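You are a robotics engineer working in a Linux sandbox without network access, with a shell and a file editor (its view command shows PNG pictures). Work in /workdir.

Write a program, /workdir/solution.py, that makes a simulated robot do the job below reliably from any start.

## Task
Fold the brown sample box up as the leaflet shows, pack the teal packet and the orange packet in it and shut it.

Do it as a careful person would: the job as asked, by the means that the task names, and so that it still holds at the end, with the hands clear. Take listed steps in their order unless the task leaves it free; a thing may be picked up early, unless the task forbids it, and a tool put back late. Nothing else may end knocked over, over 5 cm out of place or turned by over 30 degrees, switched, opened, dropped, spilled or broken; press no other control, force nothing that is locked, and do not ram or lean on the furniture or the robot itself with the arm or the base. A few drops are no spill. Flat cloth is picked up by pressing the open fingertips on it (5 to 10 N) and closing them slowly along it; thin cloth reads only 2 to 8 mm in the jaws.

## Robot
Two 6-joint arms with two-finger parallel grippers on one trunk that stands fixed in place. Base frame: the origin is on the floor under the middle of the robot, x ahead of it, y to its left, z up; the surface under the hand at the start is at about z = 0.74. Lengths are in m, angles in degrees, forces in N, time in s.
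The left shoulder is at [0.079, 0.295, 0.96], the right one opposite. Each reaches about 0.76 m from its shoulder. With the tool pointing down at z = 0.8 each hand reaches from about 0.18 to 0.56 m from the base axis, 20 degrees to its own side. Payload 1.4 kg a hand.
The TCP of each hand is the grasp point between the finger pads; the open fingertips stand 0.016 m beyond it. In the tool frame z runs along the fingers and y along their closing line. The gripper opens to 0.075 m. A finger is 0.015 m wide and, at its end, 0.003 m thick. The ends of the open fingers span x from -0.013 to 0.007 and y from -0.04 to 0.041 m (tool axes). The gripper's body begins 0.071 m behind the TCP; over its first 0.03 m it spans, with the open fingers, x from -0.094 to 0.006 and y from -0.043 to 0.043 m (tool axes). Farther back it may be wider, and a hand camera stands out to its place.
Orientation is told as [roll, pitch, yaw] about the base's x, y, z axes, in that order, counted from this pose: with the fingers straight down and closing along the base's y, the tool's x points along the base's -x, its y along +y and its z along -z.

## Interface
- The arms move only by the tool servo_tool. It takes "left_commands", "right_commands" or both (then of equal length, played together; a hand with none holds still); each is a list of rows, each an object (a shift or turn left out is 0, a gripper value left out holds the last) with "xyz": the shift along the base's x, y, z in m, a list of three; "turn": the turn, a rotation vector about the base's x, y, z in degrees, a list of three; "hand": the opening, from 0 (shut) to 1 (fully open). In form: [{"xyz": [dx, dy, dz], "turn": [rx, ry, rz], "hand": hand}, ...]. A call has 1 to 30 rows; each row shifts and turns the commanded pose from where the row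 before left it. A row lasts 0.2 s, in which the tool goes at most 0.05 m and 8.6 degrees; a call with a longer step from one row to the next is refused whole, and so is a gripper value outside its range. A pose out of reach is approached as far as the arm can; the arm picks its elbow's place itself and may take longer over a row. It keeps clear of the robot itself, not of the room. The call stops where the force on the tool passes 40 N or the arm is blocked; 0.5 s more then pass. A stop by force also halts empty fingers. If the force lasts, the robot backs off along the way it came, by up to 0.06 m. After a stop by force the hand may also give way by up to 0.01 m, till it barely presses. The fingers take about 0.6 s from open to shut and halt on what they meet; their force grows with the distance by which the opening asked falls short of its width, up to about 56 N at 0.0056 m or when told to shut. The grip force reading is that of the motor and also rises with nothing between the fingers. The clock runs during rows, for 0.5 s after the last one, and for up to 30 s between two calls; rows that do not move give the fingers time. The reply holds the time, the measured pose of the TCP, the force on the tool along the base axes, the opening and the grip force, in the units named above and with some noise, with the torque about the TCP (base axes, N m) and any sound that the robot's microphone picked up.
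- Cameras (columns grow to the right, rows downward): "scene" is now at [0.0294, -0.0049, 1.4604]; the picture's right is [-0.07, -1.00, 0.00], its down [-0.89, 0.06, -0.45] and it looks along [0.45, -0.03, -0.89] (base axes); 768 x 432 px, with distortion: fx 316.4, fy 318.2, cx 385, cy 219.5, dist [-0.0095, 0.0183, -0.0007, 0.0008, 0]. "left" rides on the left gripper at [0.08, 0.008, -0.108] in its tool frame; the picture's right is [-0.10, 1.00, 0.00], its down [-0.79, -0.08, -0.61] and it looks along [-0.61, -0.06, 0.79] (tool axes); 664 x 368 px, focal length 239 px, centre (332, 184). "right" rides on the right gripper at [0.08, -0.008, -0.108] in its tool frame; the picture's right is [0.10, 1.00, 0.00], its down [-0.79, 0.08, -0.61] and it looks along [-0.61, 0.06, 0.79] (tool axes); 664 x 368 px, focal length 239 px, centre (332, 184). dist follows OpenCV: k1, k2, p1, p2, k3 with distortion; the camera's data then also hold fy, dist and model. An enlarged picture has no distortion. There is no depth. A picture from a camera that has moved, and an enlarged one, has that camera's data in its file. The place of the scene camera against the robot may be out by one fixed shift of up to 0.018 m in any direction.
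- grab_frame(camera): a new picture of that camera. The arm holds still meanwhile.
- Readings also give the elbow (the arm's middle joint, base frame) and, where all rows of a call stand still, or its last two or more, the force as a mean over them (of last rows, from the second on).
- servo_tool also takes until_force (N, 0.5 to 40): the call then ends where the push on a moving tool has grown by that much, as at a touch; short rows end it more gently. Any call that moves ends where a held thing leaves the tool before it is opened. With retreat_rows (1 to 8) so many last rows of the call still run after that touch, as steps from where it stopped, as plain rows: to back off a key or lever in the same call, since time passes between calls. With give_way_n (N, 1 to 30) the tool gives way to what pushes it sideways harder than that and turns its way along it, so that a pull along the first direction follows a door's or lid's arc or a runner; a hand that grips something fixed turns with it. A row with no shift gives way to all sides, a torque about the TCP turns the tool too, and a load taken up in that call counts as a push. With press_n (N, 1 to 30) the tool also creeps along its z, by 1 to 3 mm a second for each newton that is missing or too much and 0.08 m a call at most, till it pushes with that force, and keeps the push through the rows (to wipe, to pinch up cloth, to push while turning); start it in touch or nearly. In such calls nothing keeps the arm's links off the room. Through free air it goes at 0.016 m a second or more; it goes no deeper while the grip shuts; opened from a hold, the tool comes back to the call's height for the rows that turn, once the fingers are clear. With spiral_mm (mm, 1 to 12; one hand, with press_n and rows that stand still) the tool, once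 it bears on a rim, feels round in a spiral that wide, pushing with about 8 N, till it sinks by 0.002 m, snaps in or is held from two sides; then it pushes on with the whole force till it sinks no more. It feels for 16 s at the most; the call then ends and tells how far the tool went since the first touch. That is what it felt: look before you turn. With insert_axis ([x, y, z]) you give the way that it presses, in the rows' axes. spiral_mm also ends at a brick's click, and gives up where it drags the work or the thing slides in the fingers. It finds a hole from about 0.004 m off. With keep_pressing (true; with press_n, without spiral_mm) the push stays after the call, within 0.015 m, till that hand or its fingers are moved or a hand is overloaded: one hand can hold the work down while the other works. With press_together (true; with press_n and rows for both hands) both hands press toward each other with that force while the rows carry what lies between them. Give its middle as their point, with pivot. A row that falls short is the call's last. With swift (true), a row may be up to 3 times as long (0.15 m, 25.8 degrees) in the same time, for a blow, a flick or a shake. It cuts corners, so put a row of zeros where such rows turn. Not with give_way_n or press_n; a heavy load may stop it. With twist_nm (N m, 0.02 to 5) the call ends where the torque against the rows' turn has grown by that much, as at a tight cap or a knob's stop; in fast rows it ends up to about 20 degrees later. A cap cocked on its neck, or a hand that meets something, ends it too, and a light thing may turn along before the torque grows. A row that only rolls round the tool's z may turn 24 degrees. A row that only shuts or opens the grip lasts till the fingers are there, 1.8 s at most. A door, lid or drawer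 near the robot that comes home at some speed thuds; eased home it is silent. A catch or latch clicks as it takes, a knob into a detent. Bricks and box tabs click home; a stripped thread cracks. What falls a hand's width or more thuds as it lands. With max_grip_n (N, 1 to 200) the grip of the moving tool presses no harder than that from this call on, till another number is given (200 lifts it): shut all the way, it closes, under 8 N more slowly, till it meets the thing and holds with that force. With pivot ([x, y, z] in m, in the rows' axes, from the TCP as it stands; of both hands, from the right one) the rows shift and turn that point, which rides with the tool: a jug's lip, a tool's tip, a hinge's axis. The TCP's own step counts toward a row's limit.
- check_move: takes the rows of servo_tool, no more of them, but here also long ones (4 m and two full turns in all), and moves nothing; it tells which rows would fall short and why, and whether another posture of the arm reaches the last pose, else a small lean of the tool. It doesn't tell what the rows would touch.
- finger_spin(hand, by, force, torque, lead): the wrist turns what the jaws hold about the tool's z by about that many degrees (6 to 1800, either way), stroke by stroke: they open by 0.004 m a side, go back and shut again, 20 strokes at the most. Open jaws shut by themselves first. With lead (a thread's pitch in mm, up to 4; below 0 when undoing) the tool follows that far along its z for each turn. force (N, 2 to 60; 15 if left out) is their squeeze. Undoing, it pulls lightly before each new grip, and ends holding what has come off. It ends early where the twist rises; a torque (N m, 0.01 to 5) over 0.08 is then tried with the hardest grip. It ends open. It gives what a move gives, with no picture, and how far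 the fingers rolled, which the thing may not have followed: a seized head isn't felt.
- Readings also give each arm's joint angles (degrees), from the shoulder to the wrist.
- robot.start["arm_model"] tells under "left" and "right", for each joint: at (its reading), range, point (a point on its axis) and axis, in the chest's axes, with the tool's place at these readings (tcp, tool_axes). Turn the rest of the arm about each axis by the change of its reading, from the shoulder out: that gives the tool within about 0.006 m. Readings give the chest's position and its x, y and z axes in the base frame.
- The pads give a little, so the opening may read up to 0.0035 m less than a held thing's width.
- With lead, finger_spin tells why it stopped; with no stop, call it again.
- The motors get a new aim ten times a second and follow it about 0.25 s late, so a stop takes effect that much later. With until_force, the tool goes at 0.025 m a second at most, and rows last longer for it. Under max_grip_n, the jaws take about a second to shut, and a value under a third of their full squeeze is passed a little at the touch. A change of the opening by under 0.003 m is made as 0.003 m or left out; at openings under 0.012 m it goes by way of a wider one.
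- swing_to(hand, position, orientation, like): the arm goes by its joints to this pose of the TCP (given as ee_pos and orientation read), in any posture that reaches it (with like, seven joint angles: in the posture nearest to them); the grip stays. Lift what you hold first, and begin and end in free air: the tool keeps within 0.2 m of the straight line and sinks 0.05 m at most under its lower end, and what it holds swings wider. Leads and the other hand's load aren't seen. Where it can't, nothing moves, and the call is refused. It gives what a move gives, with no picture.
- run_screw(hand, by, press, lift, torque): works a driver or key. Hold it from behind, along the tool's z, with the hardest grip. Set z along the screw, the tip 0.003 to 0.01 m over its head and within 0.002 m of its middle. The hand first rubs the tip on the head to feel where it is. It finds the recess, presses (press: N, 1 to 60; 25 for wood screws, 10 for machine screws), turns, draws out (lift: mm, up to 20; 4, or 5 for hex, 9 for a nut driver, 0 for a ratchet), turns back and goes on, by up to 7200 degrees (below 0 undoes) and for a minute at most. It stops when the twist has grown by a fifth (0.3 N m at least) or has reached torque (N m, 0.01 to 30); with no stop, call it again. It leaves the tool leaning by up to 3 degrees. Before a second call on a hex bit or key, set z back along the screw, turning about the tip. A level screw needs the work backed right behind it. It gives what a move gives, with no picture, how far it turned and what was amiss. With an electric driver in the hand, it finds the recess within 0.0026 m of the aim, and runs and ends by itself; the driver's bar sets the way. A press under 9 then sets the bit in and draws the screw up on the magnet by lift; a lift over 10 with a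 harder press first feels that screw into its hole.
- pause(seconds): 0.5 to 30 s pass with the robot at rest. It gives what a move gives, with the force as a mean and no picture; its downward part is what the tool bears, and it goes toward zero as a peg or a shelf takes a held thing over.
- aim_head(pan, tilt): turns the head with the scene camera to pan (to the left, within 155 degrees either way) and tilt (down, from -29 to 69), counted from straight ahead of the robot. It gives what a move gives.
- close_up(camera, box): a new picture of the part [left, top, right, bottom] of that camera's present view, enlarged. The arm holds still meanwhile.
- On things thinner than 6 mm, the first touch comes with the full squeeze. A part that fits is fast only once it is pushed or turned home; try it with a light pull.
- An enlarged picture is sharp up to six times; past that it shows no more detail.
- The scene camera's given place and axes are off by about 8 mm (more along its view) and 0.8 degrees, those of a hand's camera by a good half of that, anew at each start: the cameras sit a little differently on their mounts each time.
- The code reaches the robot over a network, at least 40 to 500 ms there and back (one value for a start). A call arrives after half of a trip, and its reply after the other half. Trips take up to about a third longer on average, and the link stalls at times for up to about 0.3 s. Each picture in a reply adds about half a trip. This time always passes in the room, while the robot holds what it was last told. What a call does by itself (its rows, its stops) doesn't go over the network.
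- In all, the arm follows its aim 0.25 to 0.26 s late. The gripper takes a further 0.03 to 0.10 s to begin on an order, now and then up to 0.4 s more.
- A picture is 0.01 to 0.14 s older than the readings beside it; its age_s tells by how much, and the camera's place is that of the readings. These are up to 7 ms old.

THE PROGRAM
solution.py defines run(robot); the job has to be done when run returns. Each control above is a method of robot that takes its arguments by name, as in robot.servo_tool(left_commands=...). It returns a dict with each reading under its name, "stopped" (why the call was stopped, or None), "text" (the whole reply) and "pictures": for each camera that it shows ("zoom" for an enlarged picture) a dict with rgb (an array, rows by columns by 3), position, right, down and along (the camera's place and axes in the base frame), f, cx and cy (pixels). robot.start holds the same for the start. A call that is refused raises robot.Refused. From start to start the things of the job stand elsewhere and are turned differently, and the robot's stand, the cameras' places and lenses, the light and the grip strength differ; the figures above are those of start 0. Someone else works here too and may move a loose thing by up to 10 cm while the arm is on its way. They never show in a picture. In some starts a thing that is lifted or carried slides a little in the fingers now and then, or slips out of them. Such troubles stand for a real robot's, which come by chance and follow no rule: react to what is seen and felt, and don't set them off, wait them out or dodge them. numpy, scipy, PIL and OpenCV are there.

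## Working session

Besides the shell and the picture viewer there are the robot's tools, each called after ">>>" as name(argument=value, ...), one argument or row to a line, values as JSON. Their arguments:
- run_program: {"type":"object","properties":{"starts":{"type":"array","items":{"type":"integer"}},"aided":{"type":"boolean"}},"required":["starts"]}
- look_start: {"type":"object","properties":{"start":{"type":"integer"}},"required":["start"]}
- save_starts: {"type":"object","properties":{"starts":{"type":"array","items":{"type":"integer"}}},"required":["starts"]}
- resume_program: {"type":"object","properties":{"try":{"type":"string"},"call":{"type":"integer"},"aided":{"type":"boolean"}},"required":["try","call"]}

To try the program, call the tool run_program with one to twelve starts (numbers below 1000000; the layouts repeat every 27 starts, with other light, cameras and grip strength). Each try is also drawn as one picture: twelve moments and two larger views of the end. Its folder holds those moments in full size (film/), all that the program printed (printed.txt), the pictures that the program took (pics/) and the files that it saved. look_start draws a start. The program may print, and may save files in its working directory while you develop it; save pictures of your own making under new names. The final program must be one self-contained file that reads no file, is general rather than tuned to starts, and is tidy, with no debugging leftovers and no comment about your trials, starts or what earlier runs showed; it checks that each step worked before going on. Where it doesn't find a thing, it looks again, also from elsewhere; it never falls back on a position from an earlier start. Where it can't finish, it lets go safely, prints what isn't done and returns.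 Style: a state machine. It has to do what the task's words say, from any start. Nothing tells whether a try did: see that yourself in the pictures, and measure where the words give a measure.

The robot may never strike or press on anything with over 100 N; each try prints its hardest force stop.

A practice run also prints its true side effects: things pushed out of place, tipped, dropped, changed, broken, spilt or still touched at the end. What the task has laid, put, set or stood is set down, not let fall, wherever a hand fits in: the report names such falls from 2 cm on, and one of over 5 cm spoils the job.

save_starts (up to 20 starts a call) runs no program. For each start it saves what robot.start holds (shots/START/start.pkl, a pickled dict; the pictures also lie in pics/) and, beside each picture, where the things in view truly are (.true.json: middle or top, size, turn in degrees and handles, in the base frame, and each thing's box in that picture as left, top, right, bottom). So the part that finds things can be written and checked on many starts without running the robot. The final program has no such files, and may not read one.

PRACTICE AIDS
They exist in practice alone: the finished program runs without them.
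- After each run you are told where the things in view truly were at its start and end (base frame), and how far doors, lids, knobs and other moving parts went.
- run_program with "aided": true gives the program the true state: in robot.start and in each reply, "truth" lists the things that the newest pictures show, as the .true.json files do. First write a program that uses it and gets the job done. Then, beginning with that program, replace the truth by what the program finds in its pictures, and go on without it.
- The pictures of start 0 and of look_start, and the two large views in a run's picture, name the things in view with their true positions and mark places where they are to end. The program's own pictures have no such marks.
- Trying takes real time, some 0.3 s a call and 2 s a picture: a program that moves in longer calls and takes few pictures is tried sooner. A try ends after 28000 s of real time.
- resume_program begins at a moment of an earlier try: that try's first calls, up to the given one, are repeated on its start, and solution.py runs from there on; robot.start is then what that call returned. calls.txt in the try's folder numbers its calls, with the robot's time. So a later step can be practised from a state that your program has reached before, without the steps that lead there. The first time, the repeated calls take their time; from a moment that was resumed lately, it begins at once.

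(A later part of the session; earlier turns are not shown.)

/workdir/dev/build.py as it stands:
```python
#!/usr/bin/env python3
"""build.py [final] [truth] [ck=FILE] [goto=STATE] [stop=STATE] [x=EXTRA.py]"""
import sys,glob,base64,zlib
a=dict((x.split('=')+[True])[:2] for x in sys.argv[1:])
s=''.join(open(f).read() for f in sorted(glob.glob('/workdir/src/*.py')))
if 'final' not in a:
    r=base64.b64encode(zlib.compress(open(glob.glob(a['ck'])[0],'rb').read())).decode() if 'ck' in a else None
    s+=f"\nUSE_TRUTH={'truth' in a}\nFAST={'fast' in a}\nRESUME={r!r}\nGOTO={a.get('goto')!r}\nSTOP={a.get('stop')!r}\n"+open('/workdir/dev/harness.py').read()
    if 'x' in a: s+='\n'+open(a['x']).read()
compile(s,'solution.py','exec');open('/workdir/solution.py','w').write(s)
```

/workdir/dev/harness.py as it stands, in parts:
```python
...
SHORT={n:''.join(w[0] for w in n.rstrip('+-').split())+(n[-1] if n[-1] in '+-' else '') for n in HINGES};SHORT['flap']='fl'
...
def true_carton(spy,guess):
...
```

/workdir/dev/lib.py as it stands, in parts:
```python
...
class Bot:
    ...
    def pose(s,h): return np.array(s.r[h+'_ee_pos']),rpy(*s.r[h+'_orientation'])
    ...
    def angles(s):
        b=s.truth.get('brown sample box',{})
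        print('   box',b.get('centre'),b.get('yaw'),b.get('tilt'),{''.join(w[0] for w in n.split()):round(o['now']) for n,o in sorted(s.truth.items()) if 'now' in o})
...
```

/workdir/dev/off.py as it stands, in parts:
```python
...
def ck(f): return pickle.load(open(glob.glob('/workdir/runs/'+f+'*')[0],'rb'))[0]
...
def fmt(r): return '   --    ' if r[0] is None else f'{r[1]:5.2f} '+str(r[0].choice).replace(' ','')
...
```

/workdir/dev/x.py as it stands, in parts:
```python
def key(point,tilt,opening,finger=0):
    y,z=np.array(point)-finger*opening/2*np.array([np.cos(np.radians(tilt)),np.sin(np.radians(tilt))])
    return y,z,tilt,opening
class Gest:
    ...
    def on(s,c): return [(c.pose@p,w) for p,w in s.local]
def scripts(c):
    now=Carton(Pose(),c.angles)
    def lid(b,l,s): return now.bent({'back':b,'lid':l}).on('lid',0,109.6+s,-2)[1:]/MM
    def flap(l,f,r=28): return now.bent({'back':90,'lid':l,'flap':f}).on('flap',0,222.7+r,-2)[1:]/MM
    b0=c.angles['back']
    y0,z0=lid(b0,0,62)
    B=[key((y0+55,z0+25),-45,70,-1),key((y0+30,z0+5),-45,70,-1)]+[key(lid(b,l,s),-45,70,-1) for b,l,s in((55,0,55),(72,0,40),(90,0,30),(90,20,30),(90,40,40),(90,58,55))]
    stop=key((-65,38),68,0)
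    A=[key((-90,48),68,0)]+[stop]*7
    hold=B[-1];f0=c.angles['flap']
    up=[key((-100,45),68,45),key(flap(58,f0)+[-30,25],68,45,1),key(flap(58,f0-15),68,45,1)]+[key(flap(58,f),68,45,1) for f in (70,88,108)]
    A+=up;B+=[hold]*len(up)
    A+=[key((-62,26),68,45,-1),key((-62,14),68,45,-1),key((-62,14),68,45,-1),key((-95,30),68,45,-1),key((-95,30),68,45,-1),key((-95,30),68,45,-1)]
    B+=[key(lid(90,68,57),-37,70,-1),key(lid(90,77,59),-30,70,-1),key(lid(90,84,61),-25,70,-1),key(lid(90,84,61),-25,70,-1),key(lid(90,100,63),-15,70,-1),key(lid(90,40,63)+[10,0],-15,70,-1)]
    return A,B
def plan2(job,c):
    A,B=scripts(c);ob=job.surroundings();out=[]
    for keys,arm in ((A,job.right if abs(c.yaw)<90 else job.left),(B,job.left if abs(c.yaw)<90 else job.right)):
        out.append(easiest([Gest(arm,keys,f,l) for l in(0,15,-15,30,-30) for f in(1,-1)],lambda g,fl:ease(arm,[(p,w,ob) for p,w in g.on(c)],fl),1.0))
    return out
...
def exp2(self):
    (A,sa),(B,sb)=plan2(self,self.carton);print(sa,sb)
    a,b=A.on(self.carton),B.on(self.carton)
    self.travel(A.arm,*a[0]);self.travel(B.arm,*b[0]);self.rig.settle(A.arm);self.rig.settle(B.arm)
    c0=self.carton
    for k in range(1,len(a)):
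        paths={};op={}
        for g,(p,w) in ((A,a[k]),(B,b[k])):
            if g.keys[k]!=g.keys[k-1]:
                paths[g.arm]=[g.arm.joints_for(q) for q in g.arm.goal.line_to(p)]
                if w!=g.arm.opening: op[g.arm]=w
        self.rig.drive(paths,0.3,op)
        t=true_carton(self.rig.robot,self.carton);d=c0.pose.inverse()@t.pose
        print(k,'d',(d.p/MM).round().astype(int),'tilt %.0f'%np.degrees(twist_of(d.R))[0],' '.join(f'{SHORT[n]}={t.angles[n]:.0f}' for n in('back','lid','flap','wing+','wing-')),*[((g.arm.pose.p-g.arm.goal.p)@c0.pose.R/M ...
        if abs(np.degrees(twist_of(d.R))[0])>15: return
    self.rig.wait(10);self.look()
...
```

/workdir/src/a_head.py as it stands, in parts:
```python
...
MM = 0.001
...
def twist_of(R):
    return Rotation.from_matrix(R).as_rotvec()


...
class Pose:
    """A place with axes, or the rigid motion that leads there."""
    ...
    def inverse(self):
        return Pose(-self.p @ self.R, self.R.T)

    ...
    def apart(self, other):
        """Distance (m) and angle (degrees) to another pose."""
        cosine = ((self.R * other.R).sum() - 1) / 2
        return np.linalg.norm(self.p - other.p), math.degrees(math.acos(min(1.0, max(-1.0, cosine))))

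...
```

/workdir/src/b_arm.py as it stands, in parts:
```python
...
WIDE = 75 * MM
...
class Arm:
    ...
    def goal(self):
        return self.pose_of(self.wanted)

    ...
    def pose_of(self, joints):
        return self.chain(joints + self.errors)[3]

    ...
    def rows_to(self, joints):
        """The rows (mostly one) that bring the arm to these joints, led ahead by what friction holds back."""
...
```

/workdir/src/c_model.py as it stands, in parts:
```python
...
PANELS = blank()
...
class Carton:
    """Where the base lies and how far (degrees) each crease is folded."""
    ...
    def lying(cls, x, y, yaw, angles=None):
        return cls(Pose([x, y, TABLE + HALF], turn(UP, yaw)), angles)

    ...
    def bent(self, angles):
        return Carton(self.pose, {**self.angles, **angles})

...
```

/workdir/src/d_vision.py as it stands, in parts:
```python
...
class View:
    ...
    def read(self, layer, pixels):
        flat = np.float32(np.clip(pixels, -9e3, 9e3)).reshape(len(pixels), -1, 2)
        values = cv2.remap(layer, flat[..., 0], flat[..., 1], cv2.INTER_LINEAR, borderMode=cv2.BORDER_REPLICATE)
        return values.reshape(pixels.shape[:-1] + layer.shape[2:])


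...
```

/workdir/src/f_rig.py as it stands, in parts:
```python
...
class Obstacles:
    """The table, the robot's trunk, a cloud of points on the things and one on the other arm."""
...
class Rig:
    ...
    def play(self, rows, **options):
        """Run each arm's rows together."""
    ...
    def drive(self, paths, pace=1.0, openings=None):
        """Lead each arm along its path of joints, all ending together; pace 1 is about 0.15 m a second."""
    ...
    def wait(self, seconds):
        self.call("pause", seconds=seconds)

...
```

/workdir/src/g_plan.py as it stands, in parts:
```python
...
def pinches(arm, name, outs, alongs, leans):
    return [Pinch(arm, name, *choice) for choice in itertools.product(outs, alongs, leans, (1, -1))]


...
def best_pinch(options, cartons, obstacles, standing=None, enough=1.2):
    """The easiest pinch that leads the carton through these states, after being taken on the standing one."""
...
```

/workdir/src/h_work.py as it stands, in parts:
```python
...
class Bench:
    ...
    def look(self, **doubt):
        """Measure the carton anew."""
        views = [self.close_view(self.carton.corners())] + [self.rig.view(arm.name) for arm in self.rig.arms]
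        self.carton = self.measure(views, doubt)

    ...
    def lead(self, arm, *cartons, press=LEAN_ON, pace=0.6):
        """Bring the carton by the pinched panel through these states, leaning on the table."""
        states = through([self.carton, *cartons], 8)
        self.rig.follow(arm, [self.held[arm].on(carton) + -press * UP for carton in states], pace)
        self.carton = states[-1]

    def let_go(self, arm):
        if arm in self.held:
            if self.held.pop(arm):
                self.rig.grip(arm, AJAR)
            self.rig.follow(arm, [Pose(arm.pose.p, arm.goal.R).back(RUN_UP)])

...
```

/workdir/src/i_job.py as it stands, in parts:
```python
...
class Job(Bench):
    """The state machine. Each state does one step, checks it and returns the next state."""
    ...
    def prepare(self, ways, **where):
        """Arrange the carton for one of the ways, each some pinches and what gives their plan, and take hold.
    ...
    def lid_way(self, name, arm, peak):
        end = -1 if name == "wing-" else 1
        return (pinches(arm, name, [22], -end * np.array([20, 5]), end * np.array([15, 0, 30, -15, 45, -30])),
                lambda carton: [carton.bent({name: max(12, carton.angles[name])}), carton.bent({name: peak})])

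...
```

View /workdir/start0/pics/000_scene.png

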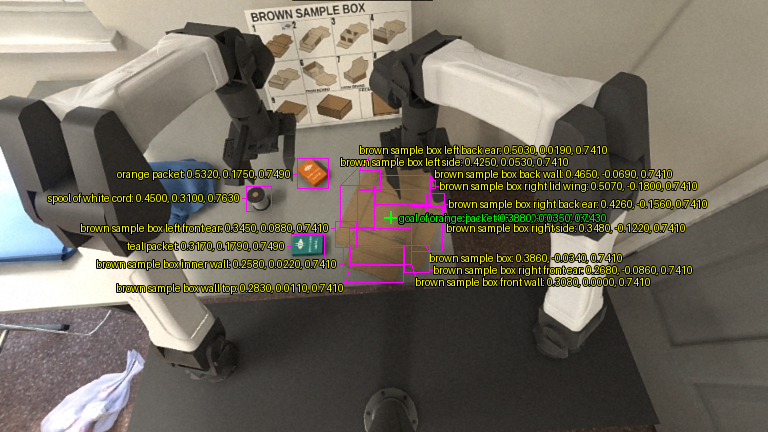

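View /workdir/runs/052_start0/film.png

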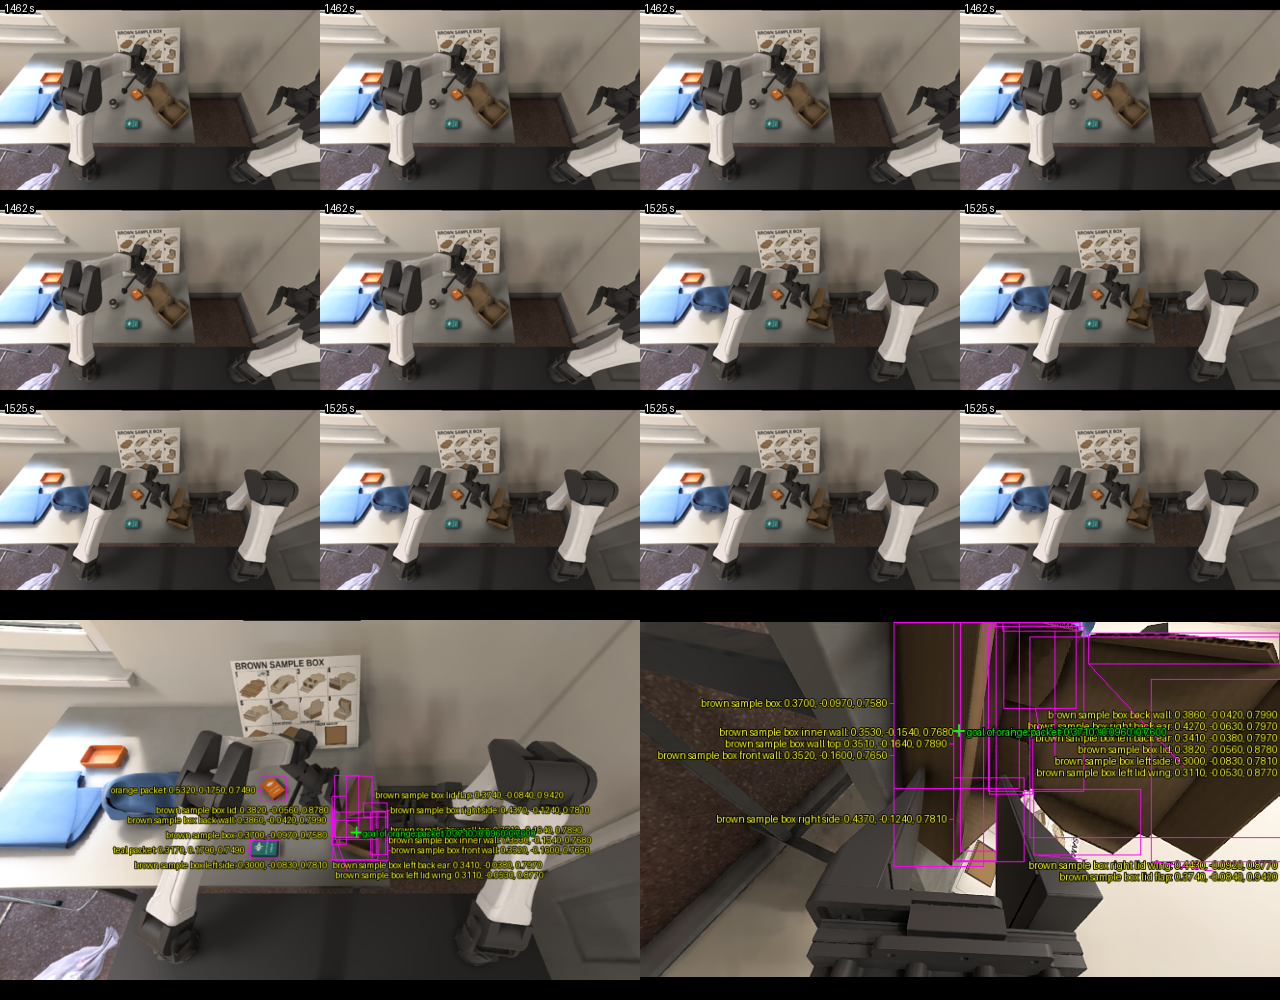

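```bash
cd /workdir; ls runs/001_start0/pics runs/002_start0/pics runs/003_start0/pics 2>/dev/null | head -60; cat runs/050_start0/printed.txt | cut -c1-260
```

```text
runs/002_start0/pics:
000_left.json
000_left.png
000_right.json
000_right.png
000_scene.json
000_scene.png
003_scene.json
003_scene.png
004_zoom.json
004_zoom.png

runs/003_start0/pics:
000_left.json
000_left.png
000_right.json
000_right.png
000_scene.json
000_scene.png
003_zoom.json
003_zoom.png
004_zoom.json
004_zoom.png
005_zoom.json
005_zoom.png
006_zoom.json
006_zoom.png
008_zoom.json
008_zoom.png
009_zoom.json
009_zoom.png
010_zoom.json
010_zoom.png
 [298 t=759] pinch left 1.63 
 [305] look d=0mm (0.470,-0.046,0.741) yaw -149.4 tilt 0.0 s+=84 fe+=86 be+=86 s-=86 fe-=90 be-=87 f=50 t=1 i=1 w+=1
 [310 t=784] grip 0.0458 | T (0.470,-0.046,0.741) yaw -149.4 tilt 0.0 s+=84 fe+=86 be+=86 s-=86 fe-=90 be-=87 f=50 t=1 i=1 w+=1
 [315 t=796] stage 46 [-5.  7. -7.] [  0.  -0. -23.] | T (0.470,-0.046,0.741) yaw -149.5 tilt 0.0 s+=90 fe+=93 be+=86 s-=91 fe-=93 be-=87 f=91 t=98 i=26 w+=1
 [316 t=798] grip 0.0304 | T (0.470,-0.046,0.741) yaw -149.5 tilt 0.0 s+=90 fe+=92 be+=86 s-=91 fe-=92 be-=87 f=91 t=98 i=50 w+=1
 [319 t=802] stage 32 [-4. -3. -4.] [ 0. -0. -6.] | T (0.470,-0.046,0.741) yaw -149.5 tilt 0.0 s+=90 fe+=90 be+=86 s-=91 fe-=91 be-=87 f=90 t=98 i=48 w+=1
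   !! 320 servo_tool ['stopped in row 2 (left hand): the held thing left the tool; the comman']
 [325 t=809] stage 26 [-3. -5.  1.] [  0.  -0. -20.] | T (0.470,-0.046,0.741) yaw -149.4 tilt 0.0 s+=90 fe+=90 be+=86 s-=91 fe-=90 be-=87 f=90 t=98 i=58 w+=1
 [326 t=811] squeezed 0.0088 | T (0.471,-0.048,0.741) yaw -150.0 tilt 0.0 s+=89 fe+=90 be+=86 s-=90 fe-=90 be-=87 f=90 t=72 i=108 w+=1
   ?? settle left left 5.8mm 0.4deg [-0.   0.4  0.6 -0.6  0.2 -0. ]
   !! 335 servo_tool ['heard: click, click']
 [335 t=824] clicks 2 | T (0.472,-0.048,0.741) yaw -149.9 tilt 0.0 s+=89 fe+=90 be+=86 s-=90 fe-=90 be-=87 f=90 t=81 i=98 w+=1
 [336] look d=4mm (0.472,-0.049,0.741) yaw -149.8 tilt 0.0 s+=89 fe+=90 be+=86 s-=90 fe-=90 be-=87 f=90 t=81 i=98 w+=1
=== 336 t=826 back
 [336 t=826] arrange (array([ 0.38 , -0.061]), -135) 1.42 
 [336 t=826] pinch right side+ 2.0 (23, 0, 0, 1) 
 [338] look d=0mm (0.472,-0.049,0.741) yaw -149.8 tilt 0.0 s+=89 fe+=90 be+=86 s-=90 fe-=90 be-=87 f=90 t=81 i=98 w+=1
   ?? settle right left 2.6mm 0.3deg [-0.2  0.   0.3  0.  -0.  -0.2]
 [349 t=852] pinch right side+ 1.42 (23, -25, -45, 1) 
 [353] look d=6mm (0.386,-0.061,0.741) yaw -135.5 tilt 0.0 s+=89 fe+=90 be+=86 s-=90 fe-=90 be-=87 f=90 t=81 i=98 w+=1
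 [363 t=890] rolled | T (0.439,-0.099,0.807) yaw -136.2 tilt 88.2 s+=90 fe+=90 be+=89 s-=90 fe-=90 be-=89 f=90 t=81 i=98 b=83 l=5 w+=1
 [366] look d=6mm (0.390,-0.057,0.741) yaw -135.5 tilt 0.0 s+=90 fe+=90 be+=89 s-=90 fe-=90 be-=89 f=90 t=81 i=98 b=39 w+=1
=== 366 t=899 wings
 [366 t=899] pinch right wing+ 2.0 (22, -20, 15, 1) 
 [368] look d=0mm (0.390,-0.057,0.741) yaw -135.5 tilt 0.0 s+=90 fe+=90 be+=89 s-=90 fe-=90 be-=89 f=90 t=81 i=98 b=39 w+=1
 [380 t=927] overbent 115 | T (0.401,-0.047,0.746) yaw -138.1 tilt 3.5 s+=90 fe+=90 be+=89 s-=90 fe-=90 be-=89 f=90 t=81 i=98 b=37 l=3 w+=110
 [384] look d=5mm (0.388,-0.052,0.741) yaw -135.7 tilt 0.0 s+=90 fe+=90 be+=89 s-=90 fe-=90 be-=89 f=90 t=81 i=98 b=39 w+=56
=== 384 t=936 wings
 [384 t=936] arrange (array([ 0.38 , -0.061]), -90) 0.99 
 [384 t=936] pinch right side+ 1.8 (23, 0, 0, 1) 
 [386] look d=0mm (0.388,-0.052,0.741) yaw -135.7 tilt 0.0 s+=90 fe+=90 be+=89 s-=90 fe-=90 be-=89 f=90 t=81 i=98 b=39 w+=56
 [398 t=956] pinch left wing- 0.99 (22, 20, 0, -1) 
 [400] look d=7mm (0.384,-0.055,0.741) yaw -90.0 tilt 0.0 s+=90 fe+=90 be+=89 s-=90 fe-=90 be-=89 f=90 t=81 i=98 b=39 w+=56
 [411 t=986] overbent 113 | T (0.391,-0.064,0.741) yaw -88.8 tilt 0.0 s+=90 fe+=90 be+=89 s-=90 fe-=90 be-=89 f=90 t=81 i=98 b=38 l=3 w+=56 w-=111
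 [415] look d=2mm (0.383,-0.057,0.741) yaw -89.9 tilt 0.0 s+=90 fe+=90 be+=89 s-=90 fe-=90 be-=89 f=90 t=81 i=98 b=38 w+=56 w-=57
=== 415 t=995 wings
 [415 t=995] pinch right wing+ 0.88 (22, -5, -15, 1) 
 [417] look d=0mm (0.383,-0.057,0.741) yaw -89.9 tilt 0.0 s+=90 fe+=90 be+=89 s-=90 fe-=90 be-=89 f=90 t=81 i=98 b=38 w+=56 w-=57
 [431 t=1087] overbent 142 | T (0.392,-0.046,0.743) yaw -90.0 tilt 1.2 s+=90 fe+=90 be+=89 s-=90 fe-=90 be-=89 f=90 t=81 i=98 b=38 l=2 w+=140 w-=57
 [435] look d=5mm (0.383,-0.052,0.741) yaw -90.0 tilt 0.0 s+=90 fe+=90 be+=89 s-=90 fe-=90 be-=89 f=90 t=81 i=98 b=38 w+=82 w-=57
=== 435 t=1098 wings
 [435 t=1098] pinch left wing+ 0.88 (22, -5, -15, 1) 
 [438] look d=0mm (0.383,-0.052,0.741) yaw -90.0 tilt 0.0 s+=90 fe+=90 be+=89 s-=90 fe-=90 be-=89 f=90 t=81 i=98 b=38 w+=82 w-=57
 [451 t=1190] overbent 148 | T (0.387,-0.051,0.741) yaw -91.5 tilt 0.0 s+=90 fe+=90 be+=89 s-=90 fe-=90 be-=89 f=90 t=81 i=98 b=37 w+=147 w-=57
 [455] look d=10mm (0.392,-0.049,0.741) yaw -92.2 tilt 0.0 s+=90 fe+=90 be+=89 s-=90 fe-=90 be-=89 f=90 t=81 i=98 b=39 l=-1 w+=82 w-=57
=== 455 t=1200 wings
 [455 t=1200] pinch left wing+ 0.88 (22, -5, -15, 1) 
 [457] look d=0mm (0.392,-0.049,0.741) yaw -92.2 tilt 0.0 s+=90 fe+=90 be+=89 s-=90 fe-=90 be-=89 f=90 t=81 i=98 b=39 l=-1 w+=82 w-=57
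   ?? settle left left 4.2mm 0.6deg [ 0.1 -0.1 -0.3 -0.3  0.2  0.1]
 [470 t=1280] overbent 148 | T (0.396,-0.050,0.744) yaw -92.8 tilt 1.9 s+=90 fe+=90 be+=89 s-=90 fe-=90 be-=89 f=90 t=81 i=98 b=37 l=3 w+=148 w-=57
 [474] look d=4mm (0.390,-0.045,0.741) yaw -93.0 tilt 0.0 s+=90 fe+=90 be+=89 s-=90 fe-=90 be-=89 f=90 t=81 i=98 b=37 w+=85 w-=57
=== 474 t=1290 wings
 [474 t=1290] arrange (array([ 0.38 , -0.061]), -60) 1.19 
 [474 t=1290] pinch right side+ 1.74 (23, 0, 0, 1) 
 [476] look d=0mm (0.390,-0.045,0.741) yaw -93.0 tilt 0.0 s+=90 fe+=90 be+=89 s-=90 fe-=90 be-=89 f=90 t=81 i=98 b=37 w+=85 w-=57
 [488 t=1317] pinch right wing- 1.19 (22, 20, 0, -1) 
 [492] look d=5mm (0.385,-0.062,0.741) yaw -60.6 tilt 0.0 s+=90 fe+=90 be+=89 s-=90 fe-=90 be-=89 f=90 t=81 i=98 b=37 w+=85 w-=57
   ?? settle right left 2.8mm 0.7deg [ 0.2  0.1 -0.4  0.  -0.5  0.4]
 [507 t=1407] overbent 144 | T (0.387,-0.068,0.744) yaw -59.5 tilt 1.9 s+=90 fe+=90 be+=89 s-=90 fe-=90 be-=89 f=90 t=81 i=98 b=36 l=1 w+=85 w-=143
 [511] look d=3mm (0.384,-0.065,0.741) yaw -61.0 tilt 0.0 s+=90 fe+=90 be+=89 s-=90 fe-=90 be-=89 f=90 t=81 i=98 b=36 w+=85 w-=83
=== 511 t=1416 wings
=== 511 t=1416 flap
 [511 t=1416] arrange (array([ 0.38 , -0.061]), -45) 1.35 
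 [511 t=1416] pinch right side+ 1.95 (23, 0, 0, 1) 
 [513] look d=0mm (0.384,-0.065,0.741) yaw -61.0 tilt 0.0 s+=90 fe+=90 be+=89 s-=90 fe-=90 be-=89 f=90 t=81 i=98 b=36 w+=85 w-=83
 [524 t=1433] pinch left flap 1.36 (22, -20, 30, -1) 
 [526] look d=2mm (0.381,-0.062,0.741) yaw -45.8 tilt 0.0 s+=90 fe+=90 be+=89 s-=90 fe-=90 be-=89 f=90 t=81 i=98 b=36 w+=85 w-=83
 [533 t=1456] overbent 100 | T (0.381,-0.065,0.746) yaw -45.8 tilt 3.9 s+=90 fe+=90 be+=89 s-=90 fe-=90 be-=89 f=90 t=81 i=98 b=36 l=2 fl=102 w+=85 w-=83
 [537] look d=4mm (0.385,-0.064,0.741) yaw -45.5 tilt 0.0 s+=90 fe+=90 be+=89 s-=90 fe-=90 be-=89 f=90 t=81 i=98 b=36 fl=49 w+=85 w-=83
=== 537 t=1464 end
```

View /workdir/runs/002_start0/pics/004_zoom.png

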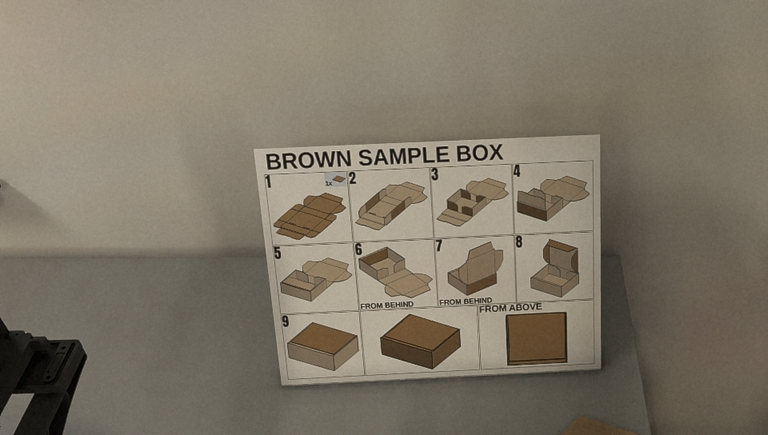

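```bash
cd /workdir; cat > dev/e1.py <<'EOF'
exec(open('/workdir/dev/off.py').read())
job=ck('050_start0/ck_0511');c0=job.carton
ang=dict(c0.angles);
def plan_for(c,f):
    r=c.angles['back']
    st=[(r,0,12),(r,0,100),(65,0,55),(92,5,f+5),(92,25,f),(70,42,f),(45,62,f),(20,82,f+5),(33,45,50)]
    return [c.bent(dict(zip(('back','lid','flap'),s))) for s in st]
ob=Obstacles((0.208,-0.181))
for f in (45,25):
  for y in (-0.06,-0.16):
    for yaw in list(range(-180,180,15)):
        c=Carton.lying(0.40,y,yaw,ang);ob=Obstacles((0.208,y-.12))
        r=[best_pinch(job.lid_way('flap',a,100)[0],plan_for(c,f),ob,c) for a in (L,Rt)]
        if max(x[1] for x in r)>0: print(f,y,yaw,*[fmt(x) for x in r])
EOF
time python3 dev/e1.py
```

```text
45 -0.06 -150    --      1.70 (22,-20,-30,1)
45 -0.06 -45  1.22 (22,-5,45,-1)    --    
45 -0.06 -30  1.55 (22,-5,45,-1)    --    
45 -0.16 -165    --      1.74 (22,-20,-30,1)
45 -0.16 -45  1.22 (22,-5,45,-1)    --    
25 -0.06 -165    --      2.00 (22,-20,-30,1)
25 -0.06 -150    --      2.00 (22,-20,-30,1)
25 -0.06 -45  1.86 (22,-20,45,-1)    --    
25 -0.06 -30  1.81 (22,-20,30,-1)    --    
25 -0.06 -15  1.77 (22,-20,45,-1)    --    
25 -0.16 -180    --      2.00 (22,-20,-30,1)
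25 -0.16 -165    --      2.00 (22,-20,-30,1)
25 -0.16 -45  1.86 (22,-20,45,-1)    --    
25 -0.16 -30  1.64 (22,-20,45,-1)    --    
real	0m4.519s
user	0m4.480s
sys	0m0.078s
```

```bash
cd /workdir; cp dev/x.py dev/x_close.py; cat >> dev/x.py <<'EOF'
def flap(self):
    def plan_for(c):
        r=c.angles['back'];f=40
        st=[(r,0,12),(r,0,100),(65,0,55),(92,5,f+5),(92,25,f),(70,42,f),(45,62,f),(20,82,f+5),(33,45,50)]
        return [c.bent(dict(zip(('back','lid','flap'),s))) for s in st]
    arm,plan=self.prepare([(self.lid_way('flap',a,100)[0],plan_for) for a in self.rig.arms],yaws=range(-180,1,15))
    c0=self.carton
    for st,press in zip(plan[1:],(3,2,4,5,5,5,5,1)):
        self.lead(arm,st,press=press*MM)
        t=true_carton(self.rig.robot,self.carton);d=c0.pose.inverse()@t.pose
        print([round(st.angles[n]) for n in('back','lid','flap')],'d',(d.p/MM).round().astype(int),'tilt %.0f'%np.degrees(twist_of(d.R))[0],' '.join(f'{SHORT[n]}={t.angles[n]:.0f}' for n in('back','lid','flap','wing+','wing-')),((arm.pose.p-arm.goal.p)@c0.pose.R/MM).round().astype(int))
        if st.angles['lid']>80: self.rig.wait(15)
    self.let_go(arm);self.look()
Job.flap=flap
EOF
python3 dev/build.py truth fast 'ck=runs/050_start0/ck_0511_flap*' x=dev/x.py
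```

```text
(no output)
```

>>> resume_program(
  try="050_start0",
  call=511,
  aided=true,
)

```text
start 0: the program ran to its end; ended at 1486 s after 30 calls; force stops 0; side effects: none; picture: runs/053_start0/film.png
truly, at the start (base frame, m): brown sample box middle [0.386, -0.034, 0.741], turned -114.0 degrees; teal packet middle [0.317, 0.179, 0.749], turned -1.0 degrees; brown sample box inside top [0.388, -0.035, 0.743], turned -114.0 degrees; orange packet middle [0.532, 0.175, 0.749], turned -48.0 degrees; brown sample box right side middle [0.348, -0.122, 0.741], turned to -0.0 degrees (shut 90.0, open 0.0); brown sample box right front ear middle [0.268, -0.086, 0.741], turned to -0.0 degrees (shut 90.0, open 0.0); spool of white cord middle [0.45, 0.31, 0.763], turned 180.0 degrees; brown sample box front wall middle [0.308, 0.0, 0.741], turned to -0.0 degrees (shut 90.0, open 0.0); brown sample box wall top middle [0.283, 0.011, 0.741], turned to -0.0 degrees (shut 90.0, open 0.0); brown sample box right back ear middle [0.426, -0.156, 0.741], turned to 0.0 degrees (shut 90.0, open 0.0); brown sample box inner wall middle [0.258, 0.022, 0.741], turned to 0.0 degrees (shut 90.0, open 0.0); brown sample box left front ear middle [0.345, 0.088, 0.741], turned to -0.0 degrees (shut 90.0, open 0.0); brown sample box back wall middle [0.465, -0.069, 0.741], turned to -0.0 degrees (shut 90.0, open 0.0); brown sample box left side middle [0.425, 0.053, 0.741], turned to -0.0 degrees (shut 90.0, open 0.0); brown sample box left back ear middle [0.503, 0.019, 0.741], turned to 0.0 degrees (shut 90.0, open 0.0); brown sample box right lid wing middle [0.507, -0.18, 0.741], turned to 0.0 degrees (shut 90.0, open 0.0)
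truly, at the end (base frame, m): brown sample box middle [0.394, -0.088, 0.741], turned -46.0 degrees; teal packet middle [0.317, 0.179, 0.749], turned -1.0 degrees; brown sample box inside top [0.395, -0.087, 0.743], turned -46.0 degrees; orange packet middle [0.532, 0.175, 0.749], turned -48.0 degrees; brown sample box lid middle [0.494, 0.008, 0.812], turned to 0.7 degrees (shut 90.0, open 0.0); brown sample box right lid wing middle [0.535, -0.048, 0.827], turned to 84.6 degrees (shut 90.0, open 0.0); brown sample box left back ear middle [0.406, -0.015, 0.766], turned to 89.1 degrees (shut 90.0, open 0.0); brown sample box back wall middle [0.452, -0.033, 0.758], turned to 42.0 degrees (shut 90.0, open 0.0); brown sample box right back ear middle [0.467, -0.08, 0.766], turned to 89.1 degrees (shut 90.0, open 0.0); brown sample box left side middle [0.345, -0.036, 0.766], turned to 89.6 degrees (shut 90.0, open 0.0); brown sample box wall top middle [0.352, -0.128, 0.79], turned to 80.8 degrees (shut 90.0, open 0.0); brown sample box right side middle [0.443, -0.14, 0.766], turned to 89.7 degrees (shut 90.0, open 0.0); brown sample box front wall middle [0.349, -0.131, 0.766], turned to 89.5 degrees (shut 90.0, open 0.0); spool of white cord middle [0.45, 0.31, 0.763], turned 180.0 degrees; leaflet middle [0.807, 0.088, 0.873], turned -86.0 degrees
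truly, parts that move: brown sample box right side turns from 90 (shut) to 0 (open) degrees: -0 at the start, -0 to 90.5 on the way, 89.7 at the end; brown sample box right front ear turns from 90 (shut) to 0 (open) degrees: -0 at the start, -0 to 97.8 on the way, 89.6 at the end; brown sample box front wall turns from 90 (shut) to 0 (open) degrees: -0 at the start, -0 to 90.8 on the way, 89.5 at the end; brown sample box wall top turns from 90 (shut) to 0 (open) degrees: -0 at the start, -0 to 98.3 on the way, 80.8 at the end; brown sample box right back ear turns from 90 (shut) to 0 (open) degrees: 0 at the start, 0 to 89.2 on the way, 89.1 at the end; brown sample box inner wall turns from 90 (shut) to 0 (open) degrees: 0 at the start, 0 to 107.9 on the way, 98.2 at the end; brown sample box left front ear turns from 90 (shut) to 0 (open) degrees: -0 at the start, -0 to 97 on the way, 89.6 at the end; brown sample box back wall turns from 90 (shut) to 0 (open) degrees: -0 at the start, -0.2 to 83.2 on the way, 42 at the end
 [511 t=1416] arrange (array([ 0.42 , -0.061]), -45) 2.0 
 [511 t=1416] pinch right side+ 1.95 (23, 0, 0, 1) 
 [513] look d=0mm (0.384,-0.065,0.741) yaw -61.0 tilt 0.0 s+=90 fe+=90 be+=89 s-=90 fe-=90 be-=89 f=90 t=81 i=98 b=36 w+=85 w-=83
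 [522 t=1432] pinch left flap 2.0 (22, -20, 45, -1) 
 [524] look d=4mm (0.421,-0.065,0.741) yaw -45.4 tilt 0.0 s+=90 fe+=90 be+=89 s-=90 fe-=90 be-=89 f=90 t=81 i=98 b=36 w+=85 w-=83
[36, 0, 100] d [ 3 -1  4] tilt -3 b=35 l=3 fl=99 w+=85 w-=83 [3 0 4]
[65, 0, 55] d [ -1 -17   3] tilt 3 b=53 l=2 fl=62 w+=85 w-=83 [0 0 1]
[92, 5, 45] d [ -4 -76   1] tilt 1 b=64 l=5 fl=72 w+=85 w-=83 [-1 -1 -1]
[92, 25, 40] d [  1 -75   0] tilt 0 b=73 l=9 fl=78 w+=85 w-=83 [-1  5 16]
[70, 42, 40] d [  3 -77   0] tilt 0 b=65 l=7 fl=81 w+=85 w-=83 [ 2  4 10]
[45, 62, 40] d [  3 -78   0] tilt 0 b=57 l=6 fl=86 w+=85 w-=83 [3 1 7]
[20, 82, 45] d [  4 -77   1] tilt -0 b=49 l=5 fl=94 w+=85 w-=83 [3 1 8]
[33, 45, 50] d [ -3 -34   1] tilt 1 b=50 l=4 fl=73 w+=85 w-=83 [-1  1 -1]
 [541] look d=35mm (0.394,-0.088,0.741) yaw -46.4 tilt 0.0 s+=90 fe+=90 be+=89 s-=90 fe-=90 be-=89 f=90 t=81 i=98 b=42 fl=53 w+=85 w-=83
=== 541 t=1486 end
```

```bash
cd /workdir; cp dev/x_close.py dev/x.py; cat >> dev/x.py <<'EOF'
def lid_ways(self):
    def plan_for(c):
        st=[(c.angles['back'],c.angles['lid']),(0,40),(0,95),(0,55),(25,50)]
        return [c.bent(dict(zip(('back','lid'),s))) for s in st]
    return [(pinches(a,n,[19],e*np.array([0,15]),e*np.array([15,30,0,45,-15])),plan_for) for a in self.rig.arms for n,e in(('wing+',1),('wing-',-1))]
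def lid(self):
    arm,plan=self.prepare(lid_ways(self),yaws=range(-180,1,15))
    c0=self.carton
    for st,press in zip(plan[1:],(8,8,5,1)):
        self.lead(arm,st,press=press*MM)
        t=true_carton(self.rig.robot,self.carton);d=c0.pose.inverse()@t.pose
        print([round(st.angles[n]) for n in('back','lid','flap')],'d',(d.p/MM).round().astype(int),'tilt %.0f'%np.degrees(twist_of(d.R))[0],' '.join(f'{SHORT[n]}={t.angles[n]:.0f}' for n in('back','lid','flap','wing+','wing-')),((arm.pose.p-arm.goal.p)@c0.pose.R/MM).round().astype(int))
        if st.angles['lid']>80: self.rig.wait(15)
    self.let_go(arm);self.look()
Job.lid=lid
EOF
cat > dev/e1.py <<'EOF'
exec(open('/workdir/dev/off.py').read());exec(open('/workdir/dev/x.py').read())
job=ck('050_start0/ck_0537');ang=dict(job.carton.angles)
print(PANELS['wing+'].axis,PANELS['wing+'].pivot)
for y in (-0.06,):
    for yaw in list(range(-180,180,15)):
        c=Carton.lying(0.40,y,yaw,ang);ob=Obstacles((0.208,y-.12))
        r=[best_pinch(o,p(c),ob,c) for o,p in lid_ways(job)]
        print(y,yaw,*[fmt(x) for x in r])
EOF
time python3 dev/e1.py
```

```text
[ 0. -1.  0.] [0.067 0.166 0.   ]
-0.06 -180    --        --      0.64 (19,0,45,-1)    --    
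-0.06 -165    --        --      0.64 (19,0,45,-1)    --    
-0.06 -150    --        --      0.64 (19,0,45,-1)    --    
-0.06 -135    --        --     -0.31 (19,0,45,-1)    --    
-0.06 -120    --        --        --        --    
-0.06 -105    --        --        --        --    
-0.06 -90    --        --        --        --    
-0.06 -75    --     -0.95 (19,-15,-30,-1)    --        --    
-0.06 -60    --     -0.90 (19,0,-30,-1)    --        --    
-0.06 -45    --      0.66 (19,0,-45,1)    --        --    
-0.06 -30    --      0.66 (19,0,-45,1)    --        --    
-0.06 -15    --        --        --     -0.90 (19,0,-30,-1)
-0.06 0    --        --        --     -0.90 (19,0,-30,-1)
-0.06 15    --        --        --     -0.90 (19,0,-30,-1)
-0.06 30    --        --        --     -0.90 (19,0,-30,-1)
-0.06 45    --        --        --     -0.95 (19,-15,-30,-1)
-0.06 60    --        --        --        --    
-0.06 75    --        --        --        --    
-0.06 90    --        --        --        --    
-0.06 105    --        --        --        --    
-0.06 120    --        --        --        --    
-0.06 135    --        --        --        --    
-0.06 150    --        --        --        --    
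-0.06 165    --        --     -0.52 (19,0,45,-1)    --    
real	0m2.124s
user	0m2.053s
sys	0m0.111s
```

```bash
cd /workdir; sed -i 's/e\*np.array(\[0,15\]),e\*np.array(\[15,30,0,45,-15\])/e*np.array([0,15,-15]),e*np.array([45,55,35,65,75,25])/' dev/x.py; python3 dev/e1.py
```

```text
[ 0. -1.  0.] [0.067 0.166 0.   ]
-0.06 -180    --        --      1.99 (19,0,55,-1)  0.77 (19,-15,-75,1)
-0.06 -165    --        --      1.99 (19,0,55,-1)  0.91 (19,-15,-65,1)
-0.06 -150    --        --      1.50 (19,-15,45,-1)    --    
-0.06 -135    --        --      0.21 (19,-15,35,-1)    --    
-0.06 -120    --        --     -0.39 (19,0,35,1)    --    
-0.06 -105    --        --     -0.39 (19,0,35,1)    --    
-0.06 -90    --        --     -0.91 (19,-15,25,1)    --    
-0.06 -75    --     -0.88 (19,15,-25,-1)    --        --    
-0.06 -60    --     -0.31 (19,15,-35,-1)    --        --    
-0.06 -45    --      0.71 (19,15,-45,1)    --        --    
-0.06 -30    --      2.00 (19,0,-55,1)    --     -0.96 (19,-15,-25,-1)
-0.06 -15    --      1.61 (19,0,-65,1)    --     -0.88 (19,15,-25,-1)
-0.06 0    --      0.77 (19,-15,-75,1)    --     -0.31 (19,15,-35,-1)
-0.06 15    --      0.77 (19,-15,-75,1)    --     -0.31 (19,15,-35,-1)
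-0.06 30    --     -0.28 (19,-15,-75,1)    --     -0.31 (19,15,-35,-1)
-0.06 45    --        --     -0.33 (19,15,55,-1)    --    
-0.06 60    --        --     -0.43 (19,15,65,-1)    --    
-0.06 75    --        --        --        --    
-0.06 90    --        --        --        --    
-0.06 105    --        --        --        --    
-0.06 120    --        --        --     -0.39 (19,-15,-65,1)
-0.06 135 -0.98 (19,-15,35,-1)    --        --      0.77 (19,-15,-75,1)
-0.06 150 -0.39 (19,0,35,1)    --      0.17 (19,15,65,-1)  0.77 (19,-15,-75,1)
-0.06 165    --        --      1.58 (19,0,65,-1)  0.77 (19,-15,-75,1)
```

```bash
cd /workdir; python3 dev/build.py truth fast 'ck=runs/050_start0/ck_0537*' goto=lid x=dev/x.py
```

```text
(no output)
```

>>> resume_program(
  try="050_start0",
  call=537,
  aided=true,
)

```text
start 0: the program ran to its end; ended at 1514 s after 20 calls; force stops 0; side effects: none; picture: runs/054_start0/film.png
truly, at the start (base frame, m): brown sample box middle [0.386, -0.034, 0.741], turned -114.0 degrees; teal packet middle [0.317, 0.179, 0.749], turned -1.0 degrees; brown sample box inside top [0.388, -0.035, 0.743], turned -114.0 degrees; orange packet middle [0.532, 0.175, 0.749], turned -48.0 degrees; brown sample box right side middle [0.348, -0.122, 0.741], turned to -0.0 degrees (shut 90.0, open 0.0); brown sample box right front ear middle [0.268, -0.086, 0.741], turned to -0.0 degrees (shut 90.0, open 0.0); spool of white cord middle [0.45, 0.31, 0.763], turned 180.0 degrees; brown sample box front wall middle [0.308, 0.0, 0.741], turned to -0.0 degrees (shut 90.0, open 0.0); brown sample box wall top middle [0.283, 0.011, 0.741], turned to -0.0 degrees (shut 90.0, open 0.0); brown sample box right back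 ear middle [0.426, -0.156, 0.741], turned to 0.0 degrees (shut 90.0, open 0.0); brown sample box inner wall middle [0.258, 0.022, 0.741], turned to 0.0 degrees (shut 90.0, open 0.0); brown sample box left front ear middle [0.345, 0.088, 0.741], turned to -0.0 degrees (shut 90.0, open 0.0); brown sample box back wall middle [0.465, -0.069, 0.741], turned to -0.0 degrees (shut 90.0, open 0.0); brown sample box left side middle [0.425, 0.053, 0.741], turned to -0.0 degrees (shut 90.0, open 0.0); brown sample box left back ear middle [0.503, 0.019, 0.741], turned to 0.0 degrees (shut 90.0, open 0.0); brown sample box right lid wing middle [0.507, -0.18, 0.741], turned to 0.0 degrees (shut 90.0, open 0.0)
truly, at the end (base frame, m): brown sample box middle [0.395, -0.068, 0.742], turned -43.0 degrees; teal packet middle [0.317, 0.179, 0.749], turned -1.0 degrees; brown sample box inside top [0.396, -0.066, 0.743], turned -43.0 degrees; orange packet middle [0.532, 0.175, 0.749], turned -48.0 degrees; brown sample box left lid wing middle [0.415, 0.058, 0.824], turned to 80.9 degrees (shut 90.0, open 0.0); brown sample box lid flap middle [0.482, 0.027, 0.886], turned to 49.3 degrees (shut 90.0, open 0.0); brown sample box lid middle [0.477, 0.022, 0.816], turned to 47.6 degrees (shut 90.0, open 0.0); brown sample box left back ear middle [0.402, 0.006, 0.766], turned to 89.1 degrees (shut 90.0, open 0.0); brown sample box left side middle [0.342, -0.019, 0.766], turned to 89.6 degrees (shut 90.0, open 0.0); brown sample box back wall middle [0.451, -0.006, 0.752], turned to 25.3 degrees (shut 90.0, open 0.0); brown sample box right lid wing middle [0.517, -0.036, 0.824], turned to 84.6 degrees (shut 90.0, open 0.0); brown sample box right back ear middle [0.467, -0.055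, 0.766], turned to 89.0 degrees (shut 90.0, open 0.0); brown sample box wall top middle [0.355, -0.111, 0.79], turned to 80.8 degrees (shut 90.0, open 0.0); brown sample box inner wall middle [0.358, -0.108, 0.767], turned to 98.2 degrees (shut 90.0, open 0.0); brown sample box front wall middle [0.353, -0.113, 0.766], turned to 89.5 degrees (shut 90.0, open 0.0); brown sample box right side middle [0.448, -0.116, 0.766], turned to 89.6 degrees (shut 90.0, open 0.0)
truly, parts that move: brown sample box right side turns from 90 (shut) to 0 (open) degrees: -0 at the start, -0 to 89.7 on the way, 89.6 at the end; brown sample box right front ear turns from 90 (shut) to 0 (open) degrees: -0 at the start, -0 to -0 on the way, -0 at the end; brown sample box front wall turns from 90 (shut) to 0 (open) degrees: -0 at the start, -0 to 89.5 on the way, 89.5 at the end; brown sample box wall top turns from 90 (shut) to 0 (open) degrees: -0 at the start, -0 to 80.8 on the way, 80.8 at the end; brown sample box right back ear turns from 90 (shut) to 0 (open) degrees: 0 at the start, 0 to 89.1 on the way, 89 at the end; brown sample box inner wall turns from 90 (shut) to 0 (open) degrees: 0 at the start, 0 to 98.2 on the way, 98.2 at the end; brown sample box left front ear turns from 90 (shut) to 0 (open) degrees: -0 at the start, -0 to -0 on the way, -0 at the end; brown sample box back wall turns from 90 (shut) to 0 (open) degrees: -0 at the start, -0 to 36.2 on the way, 25.3 at the end
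 [537 t=1464] pinch left wing- 0.82 (19, 15, -45, 1) 
 [539] look d=0mm (0.385,-0.064,0.741) yaw -45.5 tilt 0.0 s+=90 fe+=90 be+=89 s-=90 fe-=90 be-=89 f=90 t=81 i=98 b=36 fl=49 w+=85 w-=83
   ?? settle left left 3.2mm 0.3deg [ 0.3 -0.1  0.6 -0.3 -0.1  0.1]
[0, 40, 49] d [ 1 12 35] tilt -35 b=36 l=38 fl=49 w+=85 w-=84 [-2  1  6]
[0, 95, 49] d [1 0 0] tilt 0 b=9 l=86 fl=49 w+=85 w-=86 [ 3  1 17]
[0, 55, 49] d [ 8  5 14] tilt -13 b=13 l=56 fl=49 w+=85 w-=83 [1 3 5]
[25, 50, 49] d [9 5 0] tilt 0 b=25 l=49 fl=49 w+=85 w-=81 [0 2 2]
 [557] look d=10mm (0.395,-0.068,0.741) yaw -42.6 tilt 0.0 s+=90 fe+=90 be+=89 s-=90 fe-=90 be-=89 f=90 t=81 i=98 b=25 l=48 fl=49 w+=85 w-=81
=== 557 t=1513 end
```

```bash
cd /workdir; python3 - <<'EOF'
import re
s=open('dev/x.py').read()
a=s.index('def scripts(c):');b=s.index('def plan2')
s=s[:a]+'''def scripts(c):
    now=Carton(Pose(),c.angles)
    def wall(b,r=39): return now.bent({'back':b}).on('back',0,61.5+r,-3)[1:]/MM
    def flap(l,f,r=27): return now.bent({'back':87,'lid':l,'flap':f}).on('flap',0,222.7+r,-2)[1:]/MM
    b0=c.angles['back'];f0=c.angles['flap']
    stop=key((-65,38),68,0)
    S=[(key((-90,48),68,0),key(wall(b0)+[45,15],-60,0)),(stop,key(wall(b0)+[12,-2],-60,0))]
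    S+=[(stop,key(wall(b),-55,0)) for b in (50,70,92)]
    S+=[(stop,key((61,41),-48,70,1)),(stop,key((61,40),-38,70,1))]
    hold=key((62,40),-32,70,1)
    S+=[(stop,hold),(key((-105,48),68,0),hold),(key(flap(67,f0)+[-30,25],68,45,1),hold),(key(flap(67,f0-12),68,45,1),hold)]
    S+=[(key(flap(67,f),68,45,1),hold) for f in (65,80,95,110)]
    S+=[(key(flap(77,108),68,45,1),key((62,33),-26,70,1))]
    away=key((-95,75),68,45,1)
    S+=[(away,key((62,33),-26,70,1)),(away,key((62,27),-20,70,1)),(away,key((62,16),-18,70,1)),(away,key((75,70),-18,70,1))]
    return [s[0] for s in S],[s[1] for s in S]
'''+s[b:]
s=s.replace("self.rig.drive(paths,0.3,op)","blend(self.rig,paths,0.25,op)")
s+='''
def blend(self,paths,pace,openings):
    paths = {arm: np.vstack([arm.wanted, path]) for arm, path in paths.items()}
    lengths = {}
    for arm, path in paths.items():
        poses = [arm.pose_of(q) for q in path]
        strides = np.array([a.apart(b) for a, b in zip(poses, poses[1:])]) / [0.03, 6.0]
        strides = np.maximum(strides.max(1), np.abs(np.diff(path, axis=0)).max(1) / 7)
        lengths[arm] = np.cumsum([0, *(strides + 1e-6)])
    count = math.ceil(max(length[-1] for length in lengths.values()) / pace)
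    if openings: count=max(count,14)
    rows = {}
    for arm, path in paths.items():
        marks = np.linspace(0, lengths[arm][-1], count + 1)[1:]
        stations = np.column_stack([np.interp(marks, lengths[arm], joint) for joint in path.T])
        rows[arm] = [row for q in stations for row in arm.rows_to(q)]
        if arm in openings:
            for row,w in zip(rows[arm],np.linspace(arm.opening,openings[arm],len(rows[arm])+1)[1:]): row['hand']=w/WIDE
            arm.opening=openings[arm]
    with suppress(Slipped): self.play(rows)
'''
open('dev/x.py','w').write(s)
EOF
cat > dev/e1.py <<'EOF'
exec(open('/workdir/dev/off.py').read());exec(open('/workdir/dev/x.py').read())
job=ck('054_start0/ck_0557');ang=dict(job.carton.angles)
for yaw in list(range(-60,31,15))+[150,165,180,-165,-150,-135]:
    c=Carton.lying(0.39,-0.06,yaw,ang)
    print(yaw,[round(s,2) for _,s in plan2(job,c)])
EOF
python3 dev/e1.py;  python3 dev/build.py truth fast 'ck=runs/054_start0/ck_0557*' goto=exp x=dev/x.py
```

```text
-60 [-1.0, -1.0]
-45 [np.float64(-0.68), np.float64(0.6)]
-30 [np.float64(1.02), np.float64(0.87)]
-15 [np.float64(1.91), np.float64(0.64)]
0 [np.float64(1.91), np.float64(1.19)]
15 [np.float64(1.74), np.float64(0.38)]
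30 [np.float64(1.32), np.float64(-0.32)]
150 [np.float64(1.74), np.float64(1.9)]
165 [np.float64(1.91), 2.0]
180 [np.float64(1.79), 2.0]
-165 [np.float64(1.87), np.float64(1.63)]
-150 [np.float64(0.66), np.float64(1.14)]
-135 [np.float64(-0.68), np.float64(-0.17)]
```

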